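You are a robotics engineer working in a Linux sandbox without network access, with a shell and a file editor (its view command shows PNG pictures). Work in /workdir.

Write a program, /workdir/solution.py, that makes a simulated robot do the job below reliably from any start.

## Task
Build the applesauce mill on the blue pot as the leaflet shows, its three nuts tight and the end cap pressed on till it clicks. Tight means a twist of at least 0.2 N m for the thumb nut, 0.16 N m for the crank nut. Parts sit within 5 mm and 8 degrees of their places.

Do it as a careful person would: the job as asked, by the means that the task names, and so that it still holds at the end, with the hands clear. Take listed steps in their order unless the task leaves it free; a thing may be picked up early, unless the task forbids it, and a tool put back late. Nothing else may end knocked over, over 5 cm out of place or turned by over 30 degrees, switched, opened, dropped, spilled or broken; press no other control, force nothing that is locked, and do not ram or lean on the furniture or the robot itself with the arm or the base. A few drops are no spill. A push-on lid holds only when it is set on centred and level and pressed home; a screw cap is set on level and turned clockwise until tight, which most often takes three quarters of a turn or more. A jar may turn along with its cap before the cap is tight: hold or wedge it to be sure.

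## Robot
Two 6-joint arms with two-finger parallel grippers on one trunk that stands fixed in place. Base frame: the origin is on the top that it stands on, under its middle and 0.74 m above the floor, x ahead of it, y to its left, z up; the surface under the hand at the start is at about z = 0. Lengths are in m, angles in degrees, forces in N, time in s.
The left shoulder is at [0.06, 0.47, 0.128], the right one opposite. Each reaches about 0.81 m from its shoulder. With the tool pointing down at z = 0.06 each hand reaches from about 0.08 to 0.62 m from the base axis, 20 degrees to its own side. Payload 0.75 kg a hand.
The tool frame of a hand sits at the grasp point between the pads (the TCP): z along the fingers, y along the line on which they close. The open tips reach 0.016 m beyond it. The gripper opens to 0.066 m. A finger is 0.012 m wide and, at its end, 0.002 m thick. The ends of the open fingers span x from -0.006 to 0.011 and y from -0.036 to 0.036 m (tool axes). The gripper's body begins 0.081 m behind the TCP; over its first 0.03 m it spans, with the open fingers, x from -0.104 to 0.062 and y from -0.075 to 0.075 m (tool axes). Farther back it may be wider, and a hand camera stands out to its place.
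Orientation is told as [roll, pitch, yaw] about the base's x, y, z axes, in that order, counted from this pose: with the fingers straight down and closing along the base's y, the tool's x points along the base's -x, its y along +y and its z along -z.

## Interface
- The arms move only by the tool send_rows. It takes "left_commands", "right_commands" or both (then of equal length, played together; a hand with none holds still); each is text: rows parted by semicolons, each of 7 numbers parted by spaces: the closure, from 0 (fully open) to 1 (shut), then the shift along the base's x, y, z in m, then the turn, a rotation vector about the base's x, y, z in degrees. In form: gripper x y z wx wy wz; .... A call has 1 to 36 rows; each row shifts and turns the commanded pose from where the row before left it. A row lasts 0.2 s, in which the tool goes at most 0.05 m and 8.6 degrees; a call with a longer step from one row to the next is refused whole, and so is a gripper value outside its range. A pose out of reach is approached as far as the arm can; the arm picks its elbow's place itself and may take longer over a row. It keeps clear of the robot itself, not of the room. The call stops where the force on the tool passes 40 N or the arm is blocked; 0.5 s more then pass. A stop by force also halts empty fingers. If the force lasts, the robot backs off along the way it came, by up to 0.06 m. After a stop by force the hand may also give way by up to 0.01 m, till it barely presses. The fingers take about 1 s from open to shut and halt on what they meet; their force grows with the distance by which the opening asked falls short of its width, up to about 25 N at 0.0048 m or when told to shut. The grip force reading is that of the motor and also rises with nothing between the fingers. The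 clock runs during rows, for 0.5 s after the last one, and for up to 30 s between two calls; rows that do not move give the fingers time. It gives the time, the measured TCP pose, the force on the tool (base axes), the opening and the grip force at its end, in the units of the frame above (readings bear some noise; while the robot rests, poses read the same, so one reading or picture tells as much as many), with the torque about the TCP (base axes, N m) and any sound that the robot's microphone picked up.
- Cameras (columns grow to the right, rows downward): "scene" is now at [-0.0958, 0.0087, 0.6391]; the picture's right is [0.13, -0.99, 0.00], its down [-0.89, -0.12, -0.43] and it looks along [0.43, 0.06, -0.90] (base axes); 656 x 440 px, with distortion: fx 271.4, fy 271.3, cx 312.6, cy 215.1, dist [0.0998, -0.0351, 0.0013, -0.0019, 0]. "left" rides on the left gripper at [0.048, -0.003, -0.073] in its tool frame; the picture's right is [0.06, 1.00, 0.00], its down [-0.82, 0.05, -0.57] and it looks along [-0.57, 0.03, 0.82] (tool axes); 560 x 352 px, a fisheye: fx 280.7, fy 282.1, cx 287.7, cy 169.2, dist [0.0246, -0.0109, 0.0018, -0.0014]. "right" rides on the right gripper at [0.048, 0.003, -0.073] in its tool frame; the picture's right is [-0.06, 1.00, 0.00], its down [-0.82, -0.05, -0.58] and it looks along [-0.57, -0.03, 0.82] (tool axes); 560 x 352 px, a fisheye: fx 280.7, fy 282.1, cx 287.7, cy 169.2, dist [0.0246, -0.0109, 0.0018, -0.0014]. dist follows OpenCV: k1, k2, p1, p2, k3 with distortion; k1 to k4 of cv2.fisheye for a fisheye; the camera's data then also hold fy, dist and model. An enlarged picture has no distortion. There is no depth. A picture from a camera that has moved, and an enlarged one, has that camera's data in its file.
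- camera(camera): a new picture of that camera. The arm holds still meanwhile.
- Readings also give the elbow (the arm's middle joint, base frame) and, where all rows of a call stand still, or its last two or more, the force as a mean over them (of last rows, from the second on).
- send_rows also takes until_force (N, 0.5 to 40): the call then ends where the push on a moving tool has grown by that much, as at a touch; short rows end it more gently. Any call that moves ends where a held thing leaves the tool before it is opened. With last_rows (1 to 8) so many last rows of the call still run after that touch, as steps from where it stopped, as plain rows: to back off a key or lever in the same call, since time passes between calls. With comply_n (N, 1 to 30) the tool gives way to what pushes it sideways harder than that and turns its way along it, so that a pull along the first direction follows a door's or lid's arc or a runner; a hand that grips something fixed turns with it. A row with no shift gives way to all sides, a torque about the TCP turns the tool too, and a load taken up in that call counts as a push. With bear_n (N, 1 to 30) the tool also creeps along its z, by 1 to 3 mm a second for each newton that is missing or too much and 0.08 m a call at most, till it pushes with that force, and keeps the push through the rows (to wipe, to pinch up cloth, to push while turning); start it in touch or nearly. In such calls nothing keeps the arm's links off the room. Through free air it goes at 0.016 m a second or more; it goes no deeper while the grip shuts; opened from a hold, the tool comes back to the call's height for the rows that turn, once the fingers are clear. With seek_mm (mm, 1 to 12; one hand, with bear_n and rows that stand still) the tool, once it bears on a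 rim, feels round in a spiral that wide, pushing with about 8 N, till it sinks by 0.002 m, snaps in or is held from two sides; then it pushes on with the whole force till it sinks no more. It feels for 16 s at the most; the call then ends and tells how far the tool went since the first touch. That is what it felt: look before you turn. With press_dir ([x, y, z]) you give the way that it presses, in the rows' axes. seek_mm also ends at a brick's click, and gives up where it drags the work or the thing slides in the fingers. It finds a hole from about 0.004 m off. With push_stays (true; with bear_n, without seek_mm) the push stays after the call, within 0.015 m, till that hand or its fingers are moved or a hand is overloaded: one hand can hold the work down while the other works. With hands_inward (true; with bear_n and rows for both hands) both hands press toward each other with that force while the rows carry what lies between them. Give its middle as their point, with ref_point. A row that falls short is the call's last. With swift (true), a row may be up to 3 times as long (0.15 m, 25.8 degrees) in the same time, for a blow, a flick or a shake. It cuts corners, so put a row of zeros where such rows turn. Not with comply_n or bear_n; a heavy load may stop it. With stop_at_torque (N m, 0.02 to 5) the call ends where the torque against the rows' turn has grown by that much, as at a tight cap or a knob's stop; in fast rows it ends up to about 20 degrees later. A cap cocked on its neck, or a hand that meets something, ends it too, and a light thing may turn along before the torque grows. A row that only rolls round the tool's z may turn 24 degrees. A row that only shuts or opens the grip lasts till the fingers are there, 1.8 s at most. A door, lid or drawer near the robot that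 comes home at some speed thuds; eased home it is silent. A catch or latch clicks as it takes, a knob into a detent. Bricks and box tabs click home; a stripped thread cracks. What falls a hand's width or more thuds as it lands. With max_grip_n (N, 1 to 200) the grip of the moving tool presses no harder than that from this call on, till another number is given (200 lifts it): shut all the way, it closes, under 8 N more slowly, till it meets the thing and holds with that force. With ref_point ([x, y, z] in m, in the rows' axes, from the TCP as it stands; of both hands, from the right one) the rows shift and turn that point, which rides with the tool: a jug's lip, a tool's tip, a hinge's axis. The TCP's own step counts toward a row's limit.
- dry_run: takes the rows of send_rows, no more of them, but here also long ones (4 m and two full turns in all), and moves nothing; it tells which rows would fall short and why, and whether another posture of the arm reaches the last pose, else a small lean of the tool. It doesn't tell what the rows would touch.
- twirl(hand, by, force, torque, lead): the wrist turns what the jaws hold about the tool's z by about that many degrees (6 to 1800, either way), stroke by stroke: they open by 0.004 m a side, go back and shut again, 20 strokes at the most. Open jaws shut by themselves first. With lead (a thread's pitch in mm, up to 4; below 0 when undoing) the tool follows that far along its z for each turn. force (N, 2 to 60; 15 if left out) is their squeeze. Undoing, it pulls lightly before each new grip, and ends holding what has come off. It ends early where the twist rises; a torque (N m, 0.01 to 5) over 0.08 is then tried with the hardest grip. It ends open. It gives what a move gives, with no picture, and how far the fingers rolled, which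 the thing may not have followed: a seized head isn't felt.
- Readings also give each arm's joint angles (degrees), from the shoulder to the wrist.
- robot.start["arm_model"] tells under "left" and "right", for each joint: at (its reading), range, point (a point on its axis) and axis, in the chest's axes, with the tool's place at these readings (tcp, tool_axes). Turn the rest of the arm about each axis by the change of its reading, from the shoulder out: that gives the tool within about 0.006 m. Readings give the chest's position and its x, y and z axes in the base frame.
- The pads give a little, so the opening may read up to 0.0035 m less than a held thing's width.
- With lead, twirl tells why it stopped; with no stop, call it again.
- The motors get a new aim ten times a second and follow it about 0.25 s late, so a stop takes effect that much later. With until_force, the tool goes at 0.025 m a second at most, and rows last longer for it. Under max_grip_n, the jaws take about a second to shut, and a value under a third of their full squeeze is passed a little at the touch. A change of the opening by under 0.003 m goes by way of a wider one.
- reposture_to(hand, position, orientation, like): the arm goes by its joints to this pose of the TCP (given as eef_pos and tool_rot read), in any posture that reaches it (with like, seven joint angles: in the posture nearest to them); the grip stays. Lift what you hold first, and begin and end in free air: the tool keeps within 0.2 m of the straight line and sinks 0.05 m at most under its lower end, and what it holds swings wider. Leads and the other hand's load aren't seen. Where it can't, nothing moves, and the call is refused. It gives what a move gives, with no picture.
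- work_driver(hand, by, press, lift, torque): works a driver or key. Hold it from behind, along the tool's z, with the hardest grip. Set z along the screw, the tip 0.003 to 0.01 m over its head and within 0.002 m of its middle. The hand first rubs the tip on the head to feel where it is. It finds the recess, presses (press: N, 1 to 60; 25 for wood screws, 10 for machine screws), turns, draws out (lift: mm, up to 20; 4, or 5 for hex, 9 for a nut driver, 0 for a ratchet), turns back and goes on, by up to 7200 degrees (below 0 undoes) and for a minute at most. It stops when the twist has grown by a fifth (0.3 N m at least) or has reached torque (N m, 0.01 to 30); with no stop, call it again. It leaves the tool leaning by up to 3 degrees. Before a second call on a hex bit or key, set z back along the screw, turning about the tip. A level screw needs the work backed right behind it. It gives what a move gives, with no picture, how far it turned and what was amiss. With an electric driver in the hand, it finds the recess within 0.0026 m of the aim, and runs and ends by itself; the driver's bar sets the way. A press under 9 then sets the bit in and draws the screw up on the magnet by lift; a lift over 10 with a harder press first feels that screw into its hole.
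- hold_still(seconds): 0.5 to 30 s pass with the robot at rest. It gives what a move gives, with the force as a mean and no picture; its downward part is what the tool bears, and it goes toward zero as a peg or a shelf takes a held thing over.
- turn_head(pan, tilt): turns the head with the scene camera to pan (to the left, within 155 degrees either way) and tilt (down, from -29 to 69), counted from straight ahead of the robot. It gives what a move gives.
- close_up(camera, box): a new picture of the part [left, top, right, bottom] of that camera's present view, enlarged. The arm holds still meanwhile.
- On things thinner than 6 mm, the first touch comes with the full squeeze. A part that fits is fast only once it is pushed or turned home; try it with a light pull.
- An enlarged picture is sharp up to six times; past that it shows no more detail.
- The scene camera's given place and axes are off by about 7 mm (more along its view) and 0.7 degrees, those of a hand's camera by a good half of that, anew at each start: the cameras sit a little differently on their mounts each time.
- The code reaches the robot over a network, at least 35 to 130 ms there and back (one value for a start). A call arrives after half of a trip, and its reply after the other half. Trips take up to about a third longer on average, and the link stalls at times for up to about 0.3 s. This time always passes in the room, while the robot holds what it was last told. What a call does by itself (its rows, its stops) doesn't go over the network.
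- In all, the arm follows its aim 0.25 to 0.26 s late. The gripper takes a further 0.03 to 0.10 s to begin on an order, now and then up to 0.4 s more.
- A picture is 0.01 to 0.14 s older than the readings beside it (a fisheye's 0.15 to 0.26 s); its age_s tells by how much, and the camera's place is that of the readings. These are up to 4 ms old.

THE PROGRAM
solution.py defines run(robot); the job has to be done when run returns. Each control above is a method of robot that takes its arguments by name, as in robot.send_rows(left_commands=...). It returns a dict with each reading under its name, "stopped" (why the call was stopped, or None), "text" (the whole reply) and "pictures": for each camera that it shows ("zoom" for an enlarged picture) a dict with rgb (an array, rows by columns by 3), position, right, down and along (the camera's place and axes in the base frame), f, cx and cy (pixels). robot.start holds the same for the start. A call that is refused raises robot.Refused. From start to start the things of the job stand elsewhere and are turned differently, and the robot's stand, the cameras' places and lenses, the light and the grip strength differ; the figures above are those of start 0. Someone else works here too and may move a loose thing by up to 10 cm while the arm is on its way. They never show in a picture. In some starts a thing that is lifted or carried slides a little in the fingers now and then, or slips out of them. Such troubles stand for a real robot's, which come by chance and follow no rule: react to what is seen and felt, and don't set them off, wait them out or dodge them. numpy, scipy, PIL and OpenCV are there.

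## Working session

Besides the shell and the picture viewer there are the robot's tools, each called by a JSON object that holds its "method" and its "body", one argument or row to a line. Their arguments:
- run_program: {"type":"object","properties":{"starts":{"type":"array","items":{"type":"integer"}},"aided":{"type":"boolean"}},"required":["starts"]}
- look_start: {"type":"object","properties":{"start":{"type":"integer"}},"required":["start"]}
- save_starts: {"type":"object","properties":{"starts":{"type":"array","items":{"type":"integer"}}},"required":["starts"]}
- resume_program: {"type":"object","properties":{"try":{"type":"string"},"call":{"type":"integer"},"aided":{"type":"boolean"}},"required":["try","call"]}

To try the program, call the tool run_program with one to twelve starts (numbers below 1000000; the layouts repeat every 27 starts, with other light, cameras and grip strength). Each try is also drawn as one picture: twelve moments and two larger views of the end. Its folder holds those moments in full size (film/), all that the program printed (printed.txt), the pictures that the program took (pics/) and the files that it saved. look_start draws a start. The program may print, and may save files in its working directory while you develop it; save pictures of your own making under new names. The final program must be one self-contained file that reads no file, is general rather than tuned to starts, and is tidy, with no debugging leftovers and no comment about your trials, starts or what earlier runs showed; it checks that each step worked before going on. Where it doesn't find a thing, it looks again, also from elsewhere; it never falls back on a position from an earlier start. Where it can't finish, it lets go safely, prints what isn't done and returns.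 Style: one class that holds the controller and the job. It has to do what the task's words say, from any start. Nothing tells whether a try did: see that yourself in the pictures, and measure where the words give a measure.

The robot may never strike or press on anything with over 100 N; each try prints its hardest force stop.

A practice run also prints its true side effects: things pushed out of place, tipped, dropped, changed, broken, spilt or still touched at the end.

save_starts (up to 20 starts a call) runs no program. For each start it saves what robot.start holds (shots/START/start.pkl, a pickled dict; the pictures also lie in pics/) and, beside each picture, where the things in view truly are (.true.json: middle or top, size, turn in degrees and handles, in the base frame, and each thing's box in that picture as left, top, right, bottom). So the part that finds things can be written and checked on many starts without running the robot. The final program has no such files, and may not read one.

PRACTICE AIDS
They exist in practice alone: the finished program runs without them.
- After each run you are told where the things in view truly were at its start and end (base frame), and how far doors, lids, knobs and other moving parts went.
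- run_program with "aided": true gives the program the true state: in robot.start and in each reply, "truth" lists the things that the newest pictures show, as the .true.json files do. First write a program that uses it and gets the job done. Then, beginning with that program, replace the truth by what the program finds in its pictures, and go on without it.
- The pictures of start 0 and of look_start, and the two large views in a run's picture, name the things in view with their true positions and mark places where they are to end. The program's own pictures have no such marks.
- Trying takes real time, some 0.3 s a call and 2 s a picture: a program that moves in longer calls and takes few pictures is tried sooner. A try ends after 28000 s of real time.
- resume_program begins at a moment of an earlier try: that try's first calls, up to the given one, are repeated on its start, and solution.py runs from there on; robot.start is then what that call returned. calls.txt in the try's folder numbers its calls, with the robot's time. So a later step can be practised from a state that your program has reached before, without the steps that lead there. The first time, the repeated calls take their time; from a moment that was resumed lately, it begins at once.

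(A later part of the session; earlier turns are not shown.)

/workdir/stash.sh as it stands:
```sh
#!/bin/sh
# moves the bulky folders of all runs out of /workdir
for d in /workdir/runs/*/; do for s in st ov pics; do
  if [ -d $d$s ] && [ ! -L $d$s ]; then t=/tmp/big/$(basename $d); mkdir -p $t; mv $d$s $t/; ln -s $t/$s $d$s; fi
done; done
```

{"method": "run_program", "body": {
  "starts": [372,373,374,375,376,377,378,379,380,381,382,396]
}}

```text
start 372: the program ran to its end; ended at 404 s after 323 calls; force stops 0; side effects: none; picture: runs/048_start372/film.png
truly, at the start (base frame, m): enamel pot middle [0.403, 0.091, 0.04], turned -178.0 degrees; pot collar middle [0.316, -0.095, 0.009], turned -90.0 degrees; mill bowl middle [0.443, 0.395, 0.051], turned -90.0 degrees; sieve disc middle [0.265, 0.275, 0.011], turned -113.0 degrees; spindle middle [0.521, -0.274, 0.06], turned -73.0 degrees; sweep paddle middle [0.126, -0.237, 0.02], turned -68.0 degrees; spring middle [0.596, -0.237, 0.012], turned -57.0 degrees; thrust washer middle [0.422, 0.211, 0.004], turned 104.0 degrees; bridge bar middle [0.446, -0.11, 0.005], turned -90.0 degrees; bearing bush middle [0.145, 0.313, 0.009], turned 87.0 degrees; crank middle [0.502, -0.07, 0.025], turned -90.0 degrees; wooden grip middle [0.502, -0.175, 0.016], turned 1.0 degrees; thumb nut middle [0.184, 0.57, 0.007], turned -26.0 degrees; thumb nut middle [0.237, 0.401, 0.007], turned -20.0 degrees; crank nut middle [0.63, -0.169, 0.008], turned -68.0 degrees; end cap middle [0.409, -0.336, 0.008], turned -14.0 degrees
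truly, at the end (base frame, m): enamel pot middle [0.403, 0.091, 0.04], turned -178.0 degrees; pot collar middle [0.403, 0.093, 0.083], turned -20.0 degrees; mill bowl middle [0.404, 0.094, 0.125], turned -145.0 degrees; sieve disc middle [0.404, 0.093, 0.089], turned -124.0 degrees; spindle middle [0.579, -0.285, 0.017], turned -102.0 degrees; sweep paddle middle [0.126, -0.237, 0.02], turned -68.0 degrees; spring middle [0.596, -0.237, 0.012], turned -57.0 degrees; thrust washer middle [0.422, 0.211, 0.004], turned 104.0 degrees; bridge bar middle [0.446, -0.11, 0.005], turned -90.0 degrees; bearing bush middle [0.145, 0.313, 0.009], turned 87.0 degrees; crank middle [0.502, -0.07, 0.025], turned -90.0 degrees; wooden grip middle [0.502, -0.175, 0.016], turned 1.0 degrees; thumb nut middle [0.184, 0.57, 0.007], turned -26.0 degrees; thumb nut middle [0.237, 0.401, 0.007], turned -20.0 degrees; crank nut middle [0.63, -0.169, 0.008], turned -68.0 degrees; end cap middle [0.409, -0.336, 0.008], turned -14.0 degrees
Setback: the left arm was stopped: stopped in row 9 (left hand): the held thing left the tool; the commanded pose is now the measured one.
Setback: the hand cannot reach the seat as it holds the spindle.
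Setback: the hand cannot reach the seat as it holds the spindle.
Setback: the hand cannot reach the seat as it holds the spindle.
Setback: the spindle is not in the fingers.
Setback: the left arm was stopped: stopped in row 1 (right hand): the held thing left the tool; the commanded pose is now the measured one.
Setback: the spindle is not where it was.
Not done: fit the spindle; fit the paddle; fit the spring; fit the washer; fit the bar; fit the first thumb nut; tighten the first thumb nut; fit the second thumb nut; tighten the second thumb nut; line the bar up with the pot's handles; fit the bush; fit the crank; fit the crank nut; tighten the crank nut; line the crank up with the bar; fit the grip; fit the cap; press the cap on; leave the crank in line with the bar.

start 373: the program ran to its end; ended at 1455 s after 1099 calls; force stops 0; side effects: none; picture: runs/048_start373/film.png
truly, at the start (base frame, m): enamel pot middle [0.338, 0.159, 0.04], turned -96.0 degrees; pot collar middle [0.313, -0.082, 0.009], turned -95.0 degrees; mill bowl middle [0.421, 0.418, 0.051], turned -94.0 degrees; sieve disc middle [0.264, 0.392, 0.011], turned 89.0 degrees; spindle middle [0.488, -0.323, 0.06], turned -98.0 degrees; sweep paddle middle [0.345, -0.282, 0.02], turned -115.0 degrees; spring middle [0.497, -0.175, 0.012], turned 22.0 degrees; thrust washer middle [0.192, 0.51, 0.004], turned 32.0 degrees; bridge bar middle [0.442, -0.11, 0.005], turned -89.0 degrees; bearing bush middle [0.283, 0.52, 0.009], turned -163.0 degrees; crank middle [0.487, 0.23, 0.025], turned -49.0 degrees; wooden grip middle [0.217, -0.22, 0.016], turned -134.0 degrees; thumb nut middle [0.035, 0.327, 0.007], turned -96.0 degrees; thumb nut middle [0.193, 0.296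, 0.007], turned 146.0 degrees; crank nut middle [0.567, -0.258, 0.008], turned 55.0 degrees; end cap middle [0.451, 0.042, 0.008], turned -92.0 degrees
truly, at the end (base frame, m): enamel pot middle [0.338, 0.159, 0.04], turned -96.0 degrees; pot collar middle [0.34, 0.158, 0.083], turned -56.0 degrees; mill bowl middle [0.341, 0.157, 0.125], turned -99.0 degrees; sieve disc middle [0.34, 0.155, 0.089], turned 97.0 degrees; sweep paddle middle [0.34, 0.155, 0.102], turned 83.0 degrees; spring middle [0.339, 0.156, 0.134], turned -154.0 degrees; thrust washer middle [0.34, 0.157, 0.149], turned 77.0 degrees; bridge bar middle [0.34, 0.156, 0.158], turned 81.0 degrees; bearing bush middle [0.34, 0.157, 0.163], turned 115.0 degrees; crank middle [0.342, 0.189, 0.196], turned 85.0 degrees; wooden grip middle [0.345, 0.219, 0.195], turned -89.0 degrees; thumb nut middle [0.326, 0.068, 0.17], turned -21.0 degrees; thumb nut middle [0.355, 0.246, 0.17], turned -119.0 degrees; crank nut middle [0.34, 0.158, 0.19], turned -118.0 degrees; end cap middle [0.345, 0.22, 0.219], turned -139.0 degrees; blue pop stick middle [0.274, -0.675, 0.047], turned -90.0 degrees
The mill is built.

start 374: the program ran to its end; ended at 1693 s after 1174 calls; force stops 0; side effects: none; picture: runs/048_start374/film.png
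truly, at the start (base frame, m): enamel pot middle [0.316, 0.134, 0.04], turned -88.0 degrees; pot collar middle [0.305, -0.075, 0.009], turned -92.0 degrees; mill bowl middle [0.564, 0.462, 0.051], turned 10.0 degrees; sieve disc middle [0.352, 0.323, 0.011], turned -165.0 degrees; spindle middle [0.584, -0.265, 0.06], turned -101.0 degrees; sweep paddle middle [0.21, -0.229, 0.02], turned 103.0 degrees; spring middle [0.398, -0.28, 0.012], turned -76.0 degrees; thrust washer middle [0.337, 0.489, 0.004], turned -125.0 degrees; bridge bar middle [0.436, -0.109, 0.005], turned -83.0 degrees; bearing bush middle [0.273, 0.435, 0.009], turned 151.0 degrees; crank middle [0.64, -0.171, 0.025], turned 151.0 degrees; wooden grip middle [0.502, -0.013, 0.016], turned -4.0 degrees; thumb nut middle [0.108, 0.342, 0.007], turned 140.0 degrees; thumb nut middle [0.443, 0.256, 0.007], turned 127.0 degrees; crank nut middle [0.448, -0.286, 0.008], turned -68.0 degrees; end cap middle [0.125, -0.258, 0.008], turned -118.0 degrees
truly, at the end (base frame, m): enamel pot middle [0.316, 0.134, 0.04], turned -88.0 degrees; pot collar middle [0.317, 0.134, 0.083], turned -47.0 degrees; mill bowl middle [0.318, 0.133, 0.125], turned 90.0 degrees; sieve disc middle [0.318, 0.131, 0.089], turned -127.0 degrees; sweep paddle middle [0.318, 0.131, 0.102], turned -90.0 degrees; spring middle [0.319, 0.131, 0.134], turned 139.0 degrees; thrust washer middle [0.317, 0.133, 0.149], turned -33.0 degrees; bridge bar middle [0.318, 0.132, 0.158], turned 90.0 degrees; bearing bush middle [0.317, 0.133, 0.163], turned 104.0 degrees; crank middle [0.315, 0.164, 0.196], turned 94.0 degrees; wooden grip middle [0.313, 0.194, 0.195], turned 37.0 degrees; thumb nut middle [0.318, 0.223, 0.17], turned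 -173.0 degrees; thumb nut middle [0.318, 0.043, 0.17], turned 97.0 degrees; crank nut middle [0.317, 0.134, 0.19], turned 58.0 degrees; end cap middle [0.313, 0.195, 0.219], turned -85.0 degrees; blue pop stick middle [0.274, -0.675, 0.047], turned -90.0 degrees
Setback: the hand cannot reach the seat as it holds the spindle.
Setback: the paddle is not where it was.
The mill is built.

start 375: the program ran to its end; ended at 1459 s after 1015 calls; force stops 0; side effects: none; picture: runs/048_start375/film.png
truly, at the start (base frame, m): enamel pot middle [0.15, 0.086, 0.04], turned -88.0 degrees; pot collar middle [0.222, -0.134, 0.009], turned -82.0 degrees; mill bowl middle [0.349, 0.4, 0.051], turned -1.0 degrees; sieve disc middle [0.095, 0.28, 0.011], turned -40.0 degrees; spindle middle [0.386, -0.336, 0.06], turned -82.0 degrees; sweep paddle middle [0.055, -0.235, 0.02], turned -167.0 degrees; spring middle [0.467, -0.035, 0.012], turned 146.0 degrees; thrust washer middle [0.436, 0.073, 0.004], turned -99.0 degrees; bridge bar middle [0.403, -0.068, 0.005], turned -98.0 degrees; bearing bush middle [0.296, 0.254, 0.009], turned -150.0 degrees; crank middle [0.354, 0.08, 0.025], turned -21.0 degrees; wooden grip middle [0.575, -0.247, 0.016], turned 151.0 degrees; thumb nut middle [0.201, 0.389, 0.007], turned -70.0 degrees; thumb nut middle [0.352, 0.213, 0.007], turned -96.0 degrees; crank nut middle [0.412, -0.247, 0.008], turned -137.0 degrees; end cap middle [0.502, -0.172, 0.008], turned -175.0 degrees
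truly, at the end (base frame, m): enamel pot middle [0.151, 0.086, 0.04], turned -88.0 degrees; pot collar middle [0.152, 0.085, 0.083], turned -78.0 degrees; mill bowl middle [0.153, 0.085, 0.125], turned 92.0 degrees; sieve disc middle [0.153, 0.084, 0.089], turned 84.0 degrees; spindle middle [0.154, 0.085, 0.139], turned -89.0 degrees; sweep paddle middle [0.154, 0.084, 0.102], turned 94.0 degrees; spring middle [0.153, 0.085, 0.134], turned 88.0 degrees; thrust washer middle [0.154, 0.085, 0.149], turned 145.0 degrees; bridge bar middle [0.154, 0.084, 0.158], turned -88.0 degrees; bearing bush middle [0.154, 0.085, 0.163], turned 103.0 degrees; crank middle [0.155, 0.117, 0.196], turned 90.0 degrees; wooden grip middle [0.154, 0.148, 0.195], turned 127.0 degrees; thumb nut middle [0.15, 0.175, 0.17], turned -36.0 degrees; thumb nut middle [0.157, -0.005, 0.17], turned -107.0 degrees; crank nut middle [0.154, 0.086, 0.19], turned 122.0 degrees; end cap middle [0.155, 0.148, 0.219], turned 141.0 degrees
Setback: the first thumb nut is not where it was.
The mill is built.

start 376: the program ran to its end; ended at 1516 s after 1039 calls; force stops 0; side effects: none; picture: runs/048_start376/film.png
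truly, at the start (base frame, m): enamel pot middle [0.312, 0.062, 0.04], turned -173.0 degrees; pot collar middle [0.315, -0.142, 0.009], turned -89.0 degrees; mill bowl middle [0.475, 0.416, 0.051], turned -162.0 degrees; sieve disc middle [0.065, 0.157, 0.011], turned 66.0 degrees; spindle middle [0.442, -0.362, 0.06], turned -64.0 degrees; sweep paddle middle [0.259, -0.326, 0.02], turned -37.0 degrees; spring middle [0.36, -0.352, 0.012], turned 135.0 degrees; thrust washer middle [0.199, 0.443, 0.004], turned 89.0 degrees; bridge bar middle [0.477, -0.136, 0.005], turned -84.0 degrees; bearing bush middle [0.174, 0.332, 0.009], turned -96.0 degrees; crank middle [0.472, 0.096, 0.025], turned 91.0 degrees; wooden grip middle [0.542, -0.259, 0.016], turned 5.0 degrees; thumb nut middle [0.168, 0.256, 0.007], turned 153.0 degrees; thumb nut middle [0.309, 0.4, 0.007], turned -124.0 degrees; crank nut middle [0.629, -0.223, 0.008], turned -78.0 degrees; end cap middle [0.152, -0.105, 0.008], turned -85.0 degrees
truly, at the end (base frame, m): enamel pot middle [0.312, 0.062, 0.04], turned -173.0 degrees; pot collar middle [0.314, 0.062, 0.083], turned -41.0 degrees; mill bowl middle [0.315, 0.06, 0.125], turned -172.0 degrees; sieve disc middle [0.317, 0.061, 0.089], turned 62.0 degrees; spindle middle [0.315, 0.06, 0.139], turned 4.0 degrees; sweep paddle middle [0.317, 0.06, 0.102], turned 2.0 degrees; spring middle [0.316, 0.06, 0.134], turned -59.0 degrees; thrust washer middle [0.315, 0.06, 0.149], turned 79.0 degrees; bridge bar middle [0.315, 0.06, 0.158], turned -172.0 degrees; bearing bush middle [0.314, 0.06, 0.163], turned -160.0 degrees; crank middle [0.282, 0.054, 0.195], turned -169.0 degrees; wooden grip middle [0.252, 0.048, 0.194], turned 88.0 degrees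; thumb nut middle [0.226, 0.048, 0.17], turned 87.0 degrees; thumb nut middle [0.405, 0.073, 0.17], turned 152.0 degrees; crank nut middle [0.313, 0.06, 0.19], turned 0.0 degrees; end cap middle [0.251, 0.048, 0.217], turned -77.0 degrees
Setback: the paddle is not where it was.
The mill is built.

start 377: the program ran to its end; ended at 1627 s after 1066 calls; force stops 0; side effects: none; picture: runs/048_start377/film.png
truly, at the start (base frame, m): enamel pot middle [0.38, 0.069, 0.04], turned 20.0 degrees; pot collar middle [0.227, -0.148, 0.009], turned -91.0 degrees; mill bowl middle [0.434, 0.365, 0.051], turned -88.0 degrees; sieve disc middle [0.127, 0.254, 0.011], turned 82.0 degrees; spindle middle [0.391, -0.319, 0.06], turned -61.0 degrees; sweep paddle middle [0.256, -0.321, 0.02], turned -101.0 degrees; spring middle [0.495, -0.325, 0.012], turned 80.0 degrees; thrust washer middle [0.396, 0.214, 0.004], turned 138.0 degrees; bridge bar middle [0.446, -0.16, 0.005], turned -90.0 degrees; bearing bush middle [0.165, 0.111, 0.009], turned -89.0 degrees; crank middle [0.506, -0.123, 0.025], turned -88.0 degrees; wooden grip middle [0.498, -0.202, 0.016], turned 81.0 degrees; thumb nut middle [0.238, 0.38, 0.007], turned -92.0 degrees; thumb nut middle [0.289, 0.379, 0.007], turned 20.0 degrees; crank nut middle [0.511, -0.253, 0.008], turned -127.0 degrees; end cap middle [0.491, -0.43, 0.008], turned 113.0 degrees
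truly, at the end (base frame, m): enamel pot middle [0.38, 0.069, 0.04], turned 20.0 degrees; pot collar middle [0.381, 0.071, 0.083], turned 2.0 degrees; mill bowl middle [0.382, 0.071, 0.125], turned -168.0 degrees; sieve disc middle [0.384, 0.072, 0.089], turned 84.0 degrees; spindle middle [0.381, 0.072, 0.139], turned 14.0 degrees; sweep paddle middle [0.383, 0.072, 0.102], turned 15.0 degrees; thrust washer middle [0.381, 0.073, 0.149], turned 8.0 degrees; bridge bar middle [0.381, 0.072, 0.158], turned 12.0 degrees; bearing bush middle [0.381, 0.072, 0.163], turned -111.0 degrees; crank middle [0.348, 0.065, 0.195], turned -166.0 degrees; wooden grip middle [0.319, 0.058, 0.194], turned 141.0 degrees; thumb nut middle [0.294, 0.052, 0.17], turned -169.0 degrees; thumb nut middle [0.47, 0.09, 0.17], turned -82.0 degrees; crank nut middle [0.379, 0.072, 0.19], turned 32.0 degrees; end cap middle [0.317, 0.058, 0.218], turned 158.0 degrees; shipping label middle [0.333, 0.635, 0.075], turned -90.0 degrees
Setback: the collar does not sit right.
The mill is built.

start 378: the program ran to its end; ended at 1608 s after 1025 calls; force stops 0; side effects: none; picture: runs/048_start378/film.png
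truly, at the start (base frame, m): enamel pot middle [0.288, 0.088, 0.04], turned -85.0 degrees; pot collar middle [0.254, -0.149, 0.009], turned -99.0 degrees; mill bowl middle [0.393, 0.345, 0.051], turned -90.0 degrees; sieve disc middle [0.119, 0.228, 0.011], turned -102.0 degrees; spindle middle [0.499, -0.271, 0.06], turned -70.0 degrees; sweep paddle middle [0.22, -0.306, 0.02], turned 174.0 degrees; spring middle [0.376, -0.388, 0.012], turned -32.0 degrees; thrust washer middle [0.446, 0.136, 0.004], turned 20.0 degrees; bridge bar middle [0.404, -0.179, 0.005], turned -94.0 degrees; bearing bush middle [0.259, 0.26, 0.009], turned -37.0 degrees; crank middle [0.551, -0.185, 0.025], turned -1.0 degrees; wooden grip middle [0.097, -0.111, 0.016], turned -53.0 degrees; thumb nut middle [0.272, 0.418, 0.007], turned 120.0 degrees; thumb nut middle [0.449, 0.072, 0.007], turned 147.0 degrees; crank nut middle [0.444, -0.431, 0.008], turned 45.0 degrees; end cap middle [0.339, -0.321, 0.008], turned 94.0 degrees
truly, at the end (base frame, m): enamel pot middle [0.289, 0.088, 0.04], turned -85.0 degrees; pot collar middle [0.29, 0.088, 0.083], turned -140.0 degrees; mill bowl middle [0.292, 0.087, 0.125], turned -86.0 degrees; sieve disc middle [0.292, 0.085, 0.089], turned -26.0 degrees; sweep paddle middle [0.292, 0.086, 0.102], turned 84.0 degrees; spring middle [0.292, 0.085, 0.134], turned 179.0 degrees; thrust washer middle [0.292, 0.086, 0.149], turned 31.0 degrees; bridge bar middle [0.292, 0.086, 0.158], turned 94.0 degrees; bearing bush middle [0.292, 0.087, 0.163], turned 156.0 degrees; crank middle [0.291, 0.119, 0.196], turned 93.0 degrees; wooden grip middle [0.289, 0.148, 0.195], turned -35.0 degrees; thumb nut middle [0.286, 0.177, 0.17], turned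 139.0 degrees; thumb nut middle [0.299, -0.003, 0.17], turned -73.0 degrees; crank nut middle [0.292, 0.088, 0.19], turned 138.0 degrees; end cap middle [0.289, 0.15, 0.219], turned 158.0 degrees; shipping label middle [0.283, 0.635, 0.075], turned -90.0 degrees
The mill is built.

start 379: the program ran to its end; ended at 1517 s after 1037 calls; force stops 0; side effects: none; picture: runs/048_start379/film.png
truly, at the start (base frame, m): enamel pot middle [0.291, 0.126, 0.04], turned -89.0 degrees; pot collar middle [0.272, -0.102, 0.009], turned -94.0 degrees; mill bowl middle [0.381, 0.364, 0.051], turned -90.0 degrees; sieve disc middle [0.227, 0.315, 0.011], turned -79.0 degrees; spindle middle [0.417, -0.282, 0.06], turned -100.0 degrees; sweep paddle middle [0.232, -0.271, 0.02], turned 121.0 degrees; spring middle [0.354, -0.226, 0.012], turned 2.0 degrees; thrust washer middle [0.101, 0.342, 0.004], turned -151.0 degrees; bridge bar middle [0.558, -0.174, 0.005], turned 0.0 degrees; bearing bush middle [0.191, 0.402, 0.009], turned 162.0 degrees; crank middle [0.465, -0.109, 0.025], turned 0.0 degrees; wooden grip middle [0.047, -0.192, 0.016], turned 3.0 degrees; thumb nut middle [0.09, 0.147, 0.007], turned -8.0 degrees; thumb nut middle [0.414, 0.161, 0.007], turned 143.0 degrees; crank nut middle [0.434, -0.373, 0.008], turned -68.0 degrees; end cap middle [0.108, -0.077, 0.008], turned -160.0 degrees
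truly, at the end (base frame, m): enamel pot middle [0.292, 0.126, 0.04], turned -89.0 degrees; pot collar middle [0.293, 0.126, 0.083], turned -33.0 degrees; mill bowl middle [0.295, 0.125, 0.125], turned -89.0 degrees; sieve disc middle [0.295, 0.122, 0.089], turned -53.0 degrees; spindle middle [0.294, 0.124, 0.139], turned -2.0 degrees; sweep paddle middle [0.295, 0.123, 0.102], turned -94.0 degrees; spring middle [0.295, 0.124, 0.134], turned 124.0 degrees; thrust washer middle [0.295, 0.124, 0.149], turned -81.0 degrees; bridge bar middle [0.294, 0.124, 0.158], turned -89.0 degrees; bearing bush middle [0.294, 0.125, 0.163], turned 103.0 degrees; crank middle [0.293, 0.157, 0.196], turned 92.0 degrees; wooden grip middle [0.292, 0.187, 0.194], turned 0.0 degrees; thumb nut middle [0.293, 0.215, 0.17], turned 84.0 degrees; thumb nut middle [0.297, 0.035, 0.17], turned -81.0 degrees; crank nut middle [0.294, 0.126, 0.19], turned 12.0 degrees; end cap middle [0.292, 0.188, 0.218], turned -128.0 degrees
The mill is built.

start 380: the program ran to its end; ended at 1607 s after 1117 calls; force stops 0; side effects: none; picture: runs/048_start380/film.png
truly, at the start (base frame, m): enamel pot middle [0.38, 0.096, 0.04], turned 178.0 degrees; pot collar middle [0.26, -0.112, 0.009], turned -92.0 degrees; mill bowl middle [0.366, 0.452, 0.051], turned -94.0 degrees; sieve disc middle [0.153, 0.111, 0.011], turned -131.0 degrees; spindle middle [0.442, -0.285, 0.06], turned -106.0 degrees; sweep paddle middle [0.151, -0.282, 0.02], turned 129.0 degrees; spring middle [0.616, -0.292, 0.012], turned -98.0 degrees; thrust washer middle [0.15, 0.261, 0.004], turned -175.0 degrees; bridge bar middle [0.403, -0.116, 0.005], turned -89.0 degrees; bearing bush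 middle [0.233, 0.439, 0.009], turned 28.0 degrees; crank middle [0.459, -0.072, 0.025], turned -92.0 degrees; wooden grip middle [0.464, -0.176, 0.016], turned 34.0 degrees; thumb nut middle [0.385, 0.302, 0.007], turned -40.0 degrees; thumb nut middle [0.217, 0.232, 0.007], turned -61.0 degrees; crank nut middle [0.62, -0.216, 0.008], turned -20.0 degrees; end cap middle [0.344, -0.307, 0.008], turned -106.0 degrees
truly, at the end (base frame, m): enamel pot middle [0.38, 0.096, 0.04], turned 178.0 degrees; pot collar middle [0.381, 0.095, 0.083], turned -16.0 degrees; mill bowl middle [0.383, 0.095, 0.125], turned -179.0 degrees; sieve disc middle [0.385, 0.095, 0.089], turned -142.0 degrees; spindle middle [0.383, 0.095, 0.139], turned -89.0 degrees; sweep paddle middle [0.384, 0.095, 0.102], turned 179.0 degrees; thrust washer middle [0.383, 0.094, 0.149], turned -160.0 degrees; bridge bar middle [0.384, 0.095, 0.158], turned -179.0 degrees; bearing bush middle [0.383, 0.095, 0.163], turned -9.0 degrees; crank middle [0.35, 0.095, 0.196], turned -180.0 degrees; wooden grip middle [0.321, 0.094, 0.195], turned 70.0 degrees; thumb nut middle [0.473, 0.096, 0.17], turned -152.0 degrees; thumb nut middle [0.293, 0.093, 0.17], turned -100.0 degrees; crank nut middle [0.382, 0.095, 0.19], turned 33.0 degrees; end cap middle [0.319, 0.094, 0.218], turned -1.0 degrees; shipping label middle [0.333, 0.685, 0.075], turned -90.0 degrees
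Setback: the spring is not where it was.
Setback: the hand cannot reach the seat as it holds the spring.
The mill is built.

start 381: the program ran to its end; ended at 1577 s after 1094 calls; force stops 0; side effects: none; picture: runs/048_start381/film.png
truly, at the start (base frame, m): enamel pot middle [0.273, 0.091, 0.04], turned -4.0 degrees; pot collar middle [0.225, -0.13, 0.009], turned -105.0 degrees; mill bowl middle [0.393, 0.345, 0.051], turned -90.0 degrees; sieve disc middle [0.236, 0.275, 0.011], turned -84.0 degrees; spindle middle [0.425, -0.322, 0.06], turned -77.0 degrees; sweep paddle middle [0.116, -0.337, 0.02], turned 101.0 degrees; spring middle [0.423, -0.427, 0.012], turned -89.0 degrees; thrust washer middle [0.169, 0.375, 0.004], turned 0.0 degrees; bridge bar middle [0.377, -0.13, 0.005], turned -95.0 degrees; bearing bush middle [0.099, 0.137, 0.009], turned 104.0 degrees; crank middle [0.458, -0.115, 0.025], turned -87.0 degrees; wooden grip middle [0.212, -0.274, 0.016], turned 78.0 degrees; thumb nut middle [0.263, 0.421, 0.007], turned 151.0 degrees; thumb nut middle [0.232, 0.364, 0.007], turned 172.0 degrees; crank nut middle [0.496, -0.223, 0.008], turned -119.0 degrees; end cap middle [0.417, -0.386, 0.008], turned -46.0 degrees
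truly, at the end (base frame, m): enamel pot middle [0.273, 0.091, 0.04], turned -4.0 degrees; pot collar middle [0.275, 0.09, 0.083], turned -22.0 degrees; mill bowl middle [0.277, 0.09, 0.125], turned 177.0 degrees; sieve disc middle [0.279, 0.09, 0.089], turned -148.0 degrees; spindle middle [0.277, 0.09, 0.139], turned 176.0 degrees; sweep paddle middle [0.279, 0.09, 0.102], turned -2.0 degrees; spring middle [0.278, 0.09, 0.134], turned -169.0 degrees; thrust washer middle [0.277, 0.091, 0.149], turned 146.0 degrees; bridge bar middle [0.277, 0.091, 0.158], turned -3.0 degrees; bearing bush middle [0.276, 0.09, 0.163], turned 144.0 degrees; crank middle [0.244, 0.091, 0.195], turned 179.0 degrees; wooden grip middle [0.214, 0.092, 0.194], turned 124.0 degrees; thumb nut middle [0.187, 0.095, 0.17], turned 39.0 degrees; thumb nut middle [0.367, 0.086, 0.17], turned 111.0 degrees; crank nut middle [0.275, 0.091, 0.19], turned 173.0 degrees; end cap middle [0.212, 0.092, 0.218], turned -31.0 degrees
Setback: the collar does not sit right.
Setback: the bar is not where it was.
The mill is built.

start 382: the program ran to its end; ended at 1556 s after 1012 calls; force stops 0; side effects: none; picture: runs/048_start382/film.png
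truly, at the start (base frame, m): enamel pot middle [0.294, 0.085, 0.04], turned -90.0 degrees; pot collar middle [0.275, -0.144, 0.009], turned -85.0 degrees; mill bowl middle [0.393, 0.345, 0.051], turned -90.0 degrees; sieve disc middle [0.229, 0.301, 0.011], turned 153.0 degrees; spindle middle [0.382, -0.337, 0.06], turned -66.0 degrees; sweep paddle middle [0.27, -0.323, 0.02], turned -8.0 degrees; spring middle [0.514, -0.321, 0.012], turned 120.0 degrees; thrust washer middle [0.25, 0.451, 0.004], turned -41.0 degrees; bridge bar middle [0.413, -0.168, 0.005], turned -90.0 degrees; bearing bush middle [0.026, 0.285, 0.009], turned 13.0 degrees; crank middle [0.421, -0.003, 0.025], turned 105.0 degrees; wooden grip middle [0.03, -0.128, 0.016], turned 145.0 degrees; thumb nut middle [0.122, 0.02, 0.007], turned 129.0 degrees; thumb nut middle [0.415, 0.198, 0.007], turned 109.0 degrees; crank nut middle [0.534, -0.196, 0.008], turned -43.0 degrees; end cap middle [0.127, -0.161, 0.008], turned -127.0 degrees
truly, at the end (base frame, m): enamel pot middle [0.294, 0.085, 0.04], turned -90.0 degrees; pot collar middle [0.295, 0.083, 0.083], turned -131.0 degrees; mill bowl middle [0.296, 0.082, 0.125], turned -91.0 degrees; sieve disc middle [0.296, 0.081, 0.089], turned -165.0 degrees; spindle middle [0.297, 0.083, 0.139], turned 87.0 degrees; sweep paddle middle [0.297, 0.081, 0.102], turned -94.0 degrees; spring middle [0.298, 0.082, 0.134], turned 39.0 degrees; thrust washer middle [0.297, 0.083, 0.149], turned 63.0 degrees; bridge bar middle [0.296, 0.083, 0.158], turned 89.0 degrees; bearing bush middle [0.297, 0.084, 0.163], turned 35.0 degrees; crank middle [0.299, 0.116, 0.195], turned 88.0 degrees; wooden grip middle [0.3, 0.146, 0.194], turned -98.0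 degrees; thumb nut middle [0.298, 0.172, 0.17], turned 173.0 degrees; thumb nut middle [0.295, -0.008, 0.17], turned 52.0 degrees; crank nut middle [0.297, 0.085, 0.19], turned -157.0 degrees; end cap middle [0.301, 0.148, 0.218], turned -111.0 degrees
The mill is built.

start 396: the program ran to its end; ended at 1479 s after 1019 calls; force stops 0; side effects: none; picture: runs/048_start396/film.png
truly, at the start (base frame, m): enamel pot middle [0.348, 0.163, 0.04], turned -90.0 degrees; pot collar middle [0.277, -0.089, 0.009], turned -88.0 degrees; mill bowl middle [0.443, 0.395, 0.051], turned -90.0 degrees; sieve disc middle [0.139, 0.185, 0.011], turned 16.0 degrees; spindle middle [0.466, -0.288, 0.06], turned -81.0 degrees; sweep paddle middle [0.265, -0.256, 0.02], turned -99.0 degrees; spring middle [0.397, -0.289, 0.012], turned 31.0 degrees; thrust washer middle [0.4, 0.537, 0.004], turned -141.0 degrees; bridge bar middle [0.403, -0.064, 0.005], turned -89.0 degrees; bearing bush middle [0.208, 0.277, 0.009], turned -57.0 degrees; crank middle [0.489, -0.081, 0.025], turned 85.0 degrees; wooden grip middle [0.537, -0.151, 0.016], turned -92.0 degrees; thumb nut middle [0.22, 0.454, 0.007], turned 62.0 degrees; thumb nut middle [0.468, 0.191, 0.007], turned -43.0 degrees; crank nut middle [0.485, 0.056, 0.008], turned -133.0 degrees; end cap middle [0.464, -0.185, 0.008], turned -100.0 degrees
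truly, at the end (base frame, m): enamel pot middle [0.349, 0.163, 0.04], turned -90.0 degrees; pot collar middle [0.35, 0.163, 0.083], turned -39.0 degrees; mill bowl middle [0.352, 0.163, 0.125], turned -92.0 degrees; sieve disc middle [0.352, 0.161, 0.089], turned 89.0 degrees; spindle middle [0.352, 0.163, 0.139], turned 176.0 degrees; sweep paddle middle [0.352, 0.162, 0.102], turned 85.0 degrees; spring middle [0.352, 0.162, 0.134], turned -153.0 degrees; thrust washer middle [0.352, 0.163, 0.149], turned -141.0 degrees; bridge bar middle [0.351, 0.163, 0.158], turned -92.0 degrees; bearing bush middle [0.352, 0.164, 0.163], turned -81.0 degrees; crank middle [0.354, 0.196, 0.195], turned 86.0 degrees; wooden grip middle [0.356, 0.226, 0.194], turned -32.0 degrees; thumb nut middle [0.355, 0.253, 0.17], turned 63.0 degrees; thumb nut middle [0.349, 0.073, 0.17], turned 85.0 degrees; crank nut middle [0.352, 0.166, 0.19], turned -73.0 degrees; end cap middle [0.356, 0.228, 0.218], turned -29.0 degrees
The mill is built.
```

```bash
cd /workdir; ./stash.sh; cp mill.py mill_048.py; cp -r src src_048; cmp mill.py solution.py && echo same; cmp solution.py runs/048_start372/solution.py && echo same2; df -h . | tail -1
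```

```text
same
same2
/dev/vda        252G   16G   66G  20% /
```

```bash
cd /workdir && cat runs/048_start372/printed.txt | tail -40; ls runs/048_start372; wc -l runs/048_start372/calls.txt
```

```text
Setback: the left arm was stopped: stopped in row 9 (left hand): the held thing left the tool; the commanded pose is now the measured one.
Setback: the hand cannot reach the seat as it holds the spindle.
Setback: the hand cannot reach the seat as it holds the spindle.
Setback: the hand cannot reach the seat as it holds the spindle.
Setback: the spindle is not in the fingers.
Setback: the left arm was stopped: stopped in row 1 (right hand): the held thing left the tool; the commanded pose is now the measured one.
Setback: the spindle is not where it was.
Not done: fit the spindle; fit the paddle; fit the spring; fit the washer; fit the bar; fit the first thumb nut; tighten the first thumb nut; fit the second thumb nut; tighten the second thumb nut; line the bar up with the pot's handles; fit the bush; fit the crank; fit the crank nut; tighten the crank nut; line the crank up with the bar; fit the grip; fit the cap; press the cap on; leave the crank in line with the bar.
calls.txt
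film
film.png
pics
printed.txt
solution.py
323 runs/048_start372/calls.txt
```

```bash
cd /workdir; cut -c1-150 runs/048_start372/calls.txt | sed -n 1,323p | awk '{print}' | cut -c1-130 | grep -n -v "close_up\|camera" | cut -d: -f2- | tail -150
```

```text
55 65.1 s send_rows
57 66.4 s send_rows
58 67.3 s send_rows
59 69.3 s send_rows
61 75.5 s send_rows
62 76.2 s reposture_to
64 80.2 s send_rows
66 82.5 s send_rows
68 83.7 s send_rows
69 85.3 s send_rows
70 86.3 s send_rows
71 87.3 s send_rows
72 89.3 s send_rows
74 90.8 s send_rows
75 93.2 s send_rows
76 94.8 s hold_still
77 96.0 s send_rows
78 96.7 s reposture_to
79 99.8 s send_rows
80 100.6 s reposture_to
81 101.5 s send_rows
82 102.3 s reposture_to
99 110.9 s send_rows
101 113.2 s send_rows
103 114.5 s send_rows
104 116.1 s send_rows
105 117.0 s send_rows
106 118.0 s send_rows
107 119.0 s send_rows
108 121.0 s send_rows
110 125.2 s send_rows
112 126.9 s send_rows
115 128.6 s send_rows
116 129.6 s send_rows
117 130.5 s send_rows
118 131.5 s send_rows
119 132.6 s send_rows
120 133.6 s send_rows
121 134.6 s send_rows
122 135.7 s send_rows
123 136.9 s send_rows
124 138.1 s send_rows
125 139.1 s send_rows
127 140.4 s send_rows
128 141.6 s send_rows
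129 144.1 s send_rows
131 150.4 s send_rows
132 151.2 s reposture_to
134 157.1 s send_rows
136 159.3 s send_rows
138 160.4 s send_rows
139 161.6 s send_rows
140 162.6 s send_rows
141 163.6 s send_rows
142 165.5 s send_rows
144 171.5 s send_rows
146 173.2 s send_rows
149 174.8 s send_rows
150 175.8 s send_rows
151 176.8 s send_rows
152 177.8 s send_rows
153 178.7 s send_rows
154 179.9 s send_rows
155 181.1 s send_rows
156 182.1 s send_rows
158 183.3 s send_rows
159 184.7 s send_rows
160 186.9 s send_rows
162 192.9 s send_rows
163 193.7 s reposture_to
165 198.5 s send_rows
167 201.1 s send_rows
169 202.4 s send_rows
170 204.1 s send_rows
171 205.1 s send_rows
172 206.1 s send_rows
173 208.1 s send_rows
175 209.6 s send_rows
176 214.7 s send_rows
178 216.5 s send_rows
181 219.1 s send_rows
182 220.1 s send_rows
183 221.1 s send_rows
184 222.1 s send_rows
185 223.0 s send_rows
186 224.0 s send_rows
187 225.2 s send_rows
188 226.4 s send_rows
190 227.9 s send_rows
191 229.5 s hold_still
192 230.7 s send_rows
193 231.4 s reposture_to
194 232.2 s reposture_to
195 239.1 s send_rows
196 239.9 s reposture_to
205 248.4 s send_rows
207 250.4 s send_rows
212 255.8 s hold_still
213 257.0 s send_rows
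214 257.7 s reposture_to
215 258.6 s reposture_to
216 261.6 s send_rows
217 267.5 s send_rows
218 268.2 s reposture_to
227 276.8 s send_rows
229 279.4 s send_rows
233 284.7 s hold_still
234 285.9 s send_rows
235 286.7 s reposture_to
236 287.5 s reposture_to
237 289.5 s send_rows
238 295.8 s send_rows
239 296.5 s reposture_to
248 304.9 s send_rows
250 306.7 s send_rows
251 308.3 s send_rows
252 309.3 s send_rows
253 311.5 s send_rows
254 314.3 s send_rows
255 320.0 s send_rows
256 320.7 s reposture_to
266 334.9 s send_rows
267 337.4 s send_rows
269 340.1 s send_rows
271 341.3 s send_rows
272 342.5 s send_rows
273 343.5 s send_rows
274 344.5 s send_rows
275 345.4 s send_rows
276 347.4 s send_rows
277 349.0 s hold_still
278 349.7 s send_rows
279 351.3 s hold_still
280 352.3 s send_rows
281 353.1 s reposture_to
282 354.7 s send_rows
283 355.5 s reposture_to
284 363.3 s send_rows
285 366.3 s send_rows
286 367.1 s reposture_to
304 382.3 s send_rows
305 384.9 s send_rows
308 387.3 s hold_still
309 388.2 s send_rows
310 389.0 s reposture_to
311 390.0 s send_rows
312 390.8 s reposture_to
313 398.6 s send_rows
314 401.2 s send_rows
315 402.0 s reposture_to
```

```bash
cd /workdir && wc -l src/*.py; grep -n "def " src/50*.py src/60*.py | cut -c1-150
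```

```text
   293 src/00_head.py
   116 src/10_filter.py
   345 src/20_vision.py
    87 src/30_motion.py
   188 src/40_plan.py
   289 src/50_search.py
   683 src/60_job.py
  2001 total
src/50_search.py:4:    def miscolour(self, picture, name, T, careful=True):
src/50_search.py:20:    def table_view(self, picture, offset=(0, 0, 0)):
src/50_search.py:25:    def scan(self, picture, name):
src/50_search.py:31:        def place(x, y):
src/50_search.py:52:    def resting(self, name, angle):
src/50_search.py:58:    def stances(self, name):
src/50_search.py:69:    def vacant(self, name, T):
src/50_search.py:77:    def forget(self, name):
src/50_search.py:81:    def best_turn(self, picture, name, T):
src/50_search.py:83:        def score(turn):
src/50_search.py:90:    def claim(self, camera, name, guess):
src/50_search.py:92:        def attempt(T):
src/50_search.py:99:        def merit(T):
src/50_search.py:129:    def expect_spindle(self):
src/50_search.py:132:    def search(self, pictures, names):
src/50_search.py:149:    def table_tiles(self):
src/50_search.py:156:    def staleness(self, name, T):
src/50_search.py:170:    def chart_clutter(self, tiles):
src/50_search.py:191:    def viewpoint(self, places, hope):
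src/50_search.py:209:    def hunt(self, names, looks):
src/50_search.py:229:    def lose(self, name):
src/50_search.py:236:    def review(self):
src/50_search.py:249:    def locate(self, name):
src/50_search.py:272:    def survey(self):
src/60_job.py:4:    def travel(self, hand, goal):
src/60_job.py:8:    def park(self, hand):
src/60_job.py:15:    def park_both(self):
src/60_job.py:19:    def other(self, hand):
src/60_job.py:22:    def use(self, hand):
src/60_job.py:25:    def open_to(self, hand, opening):
src/60_job.py:28:    def learn_mount(self, hand):
src/60_job.py:41:    def settle(self, hand, goal, tolerance, tries=3, free=True):
src/60_job.py:47:    def near(self, name, distance):
src/60_job.py:53:    def drawn_up(self, hand, tool, height):
src/60_job.py:58:    def headroom(self, name, grasp):
src/60_job.py:63:    def withdraw(self, hand):
src/60_job.py:71:    def pick(self, hand, name, grasp):
src/60_job.py:74:        def over(height):
src/60_job.py:77:        def check(*view):
src/60_job.py:106:    def leave_base(self, hand):
src/60_job.py:114:    def empty(self, hand):
src/60_job.py:117:    def release(self, hand, name, parent):
src/60_job.py:125:    def mill(self):
src/60_job.py:128:    def unsettle(self):
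src/60_job.py:151:    def carrying(self, hand, name, height):
src/60_job.py:155:    def offset(self, name):
src/60_job.py:159:    def landmarks(self):
src/60_job.py:164:    def watch(self, hand, name, margin):
src/60_job.py:170:    def view_share(self, hand, tool, points):
src/60_job.py:177:    def vantage(self, hand, name, height, thrift):
src/60_job.py:191:    def sight(self, hand, name):
src/60_job.py:203:    def line_up(self, hand, name, height):
src/60_job.py:214:    def sink(self, hand, name, end):
src/60_job.py:224:    def stir(self, hand, name):
src/60_job.py:234:    def press(self):
src/60_job.py:241:    def insert(self, hand, name, height, end):
src/60_job.py:273:    def seats(self, name):
src/60_job.py:284:    def heading(self, name):
src/60_job.py:287:    def outward(self, name):
src/60_job.py:291:    def relay_spot(self, name):
src/60_job.py:308:    def set_down(self, hand, name, place):
src/60_job.py:318:    def put_back(self, hand, name):
src/60_job.py:320:        def strain(place):
src/60_job.py:339:    def relay(self, name, ends=None):
src/60_job.py:353:    def stand_up(self, name):
src/60_job.py:355:        def hindrance(place):
src/60_job.py:379:    def make_room(self):
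src/60_job.py:389:    def tilts(self, name):
src/60_job.py:393:    def fetch(self, name):
src/60_job.py:422:    def add_part(self, name):
src/60_job.py:442:    def inspect(self, name, seen=False, again=False):
src/60_job.py:460:    def grip_on_axis(self, name, pads, roll):
src/60_job.py:462:        def over(height):
src/60_job.py:484:    def let_go(self, name, rise=0.0):
src/60_job.py:491:    def revolve(self, name, heading, tolerance):
src/60_job.py:493:        def lack():
src/60_job.py:517:    def align(self, name):
src/60_job.py:528:    def pin_hold(self):
src/60_job.py:532:    def hold_crank(self):
src/60_job.py:535:        def strain(heading):
src/60_job.py:549:    def free_crank(self):
src/60_job.py:555:    def screw_down(self, name):
src/60_job.py:580:    def tighten(self, name):
src/60_job.py:592:    def secure_cap(self):
src/60_job.py:607:    def recover(self, for_good=False):
src/60_job.py:635:    def persist(self, step, *arguments):
src/60_job.py:649:    def report(problem):
src/60_job.py:652:    def steps(self):
src/60_job.py:668:    def build(self):
src/60_job.py:682:def run(robot):
```

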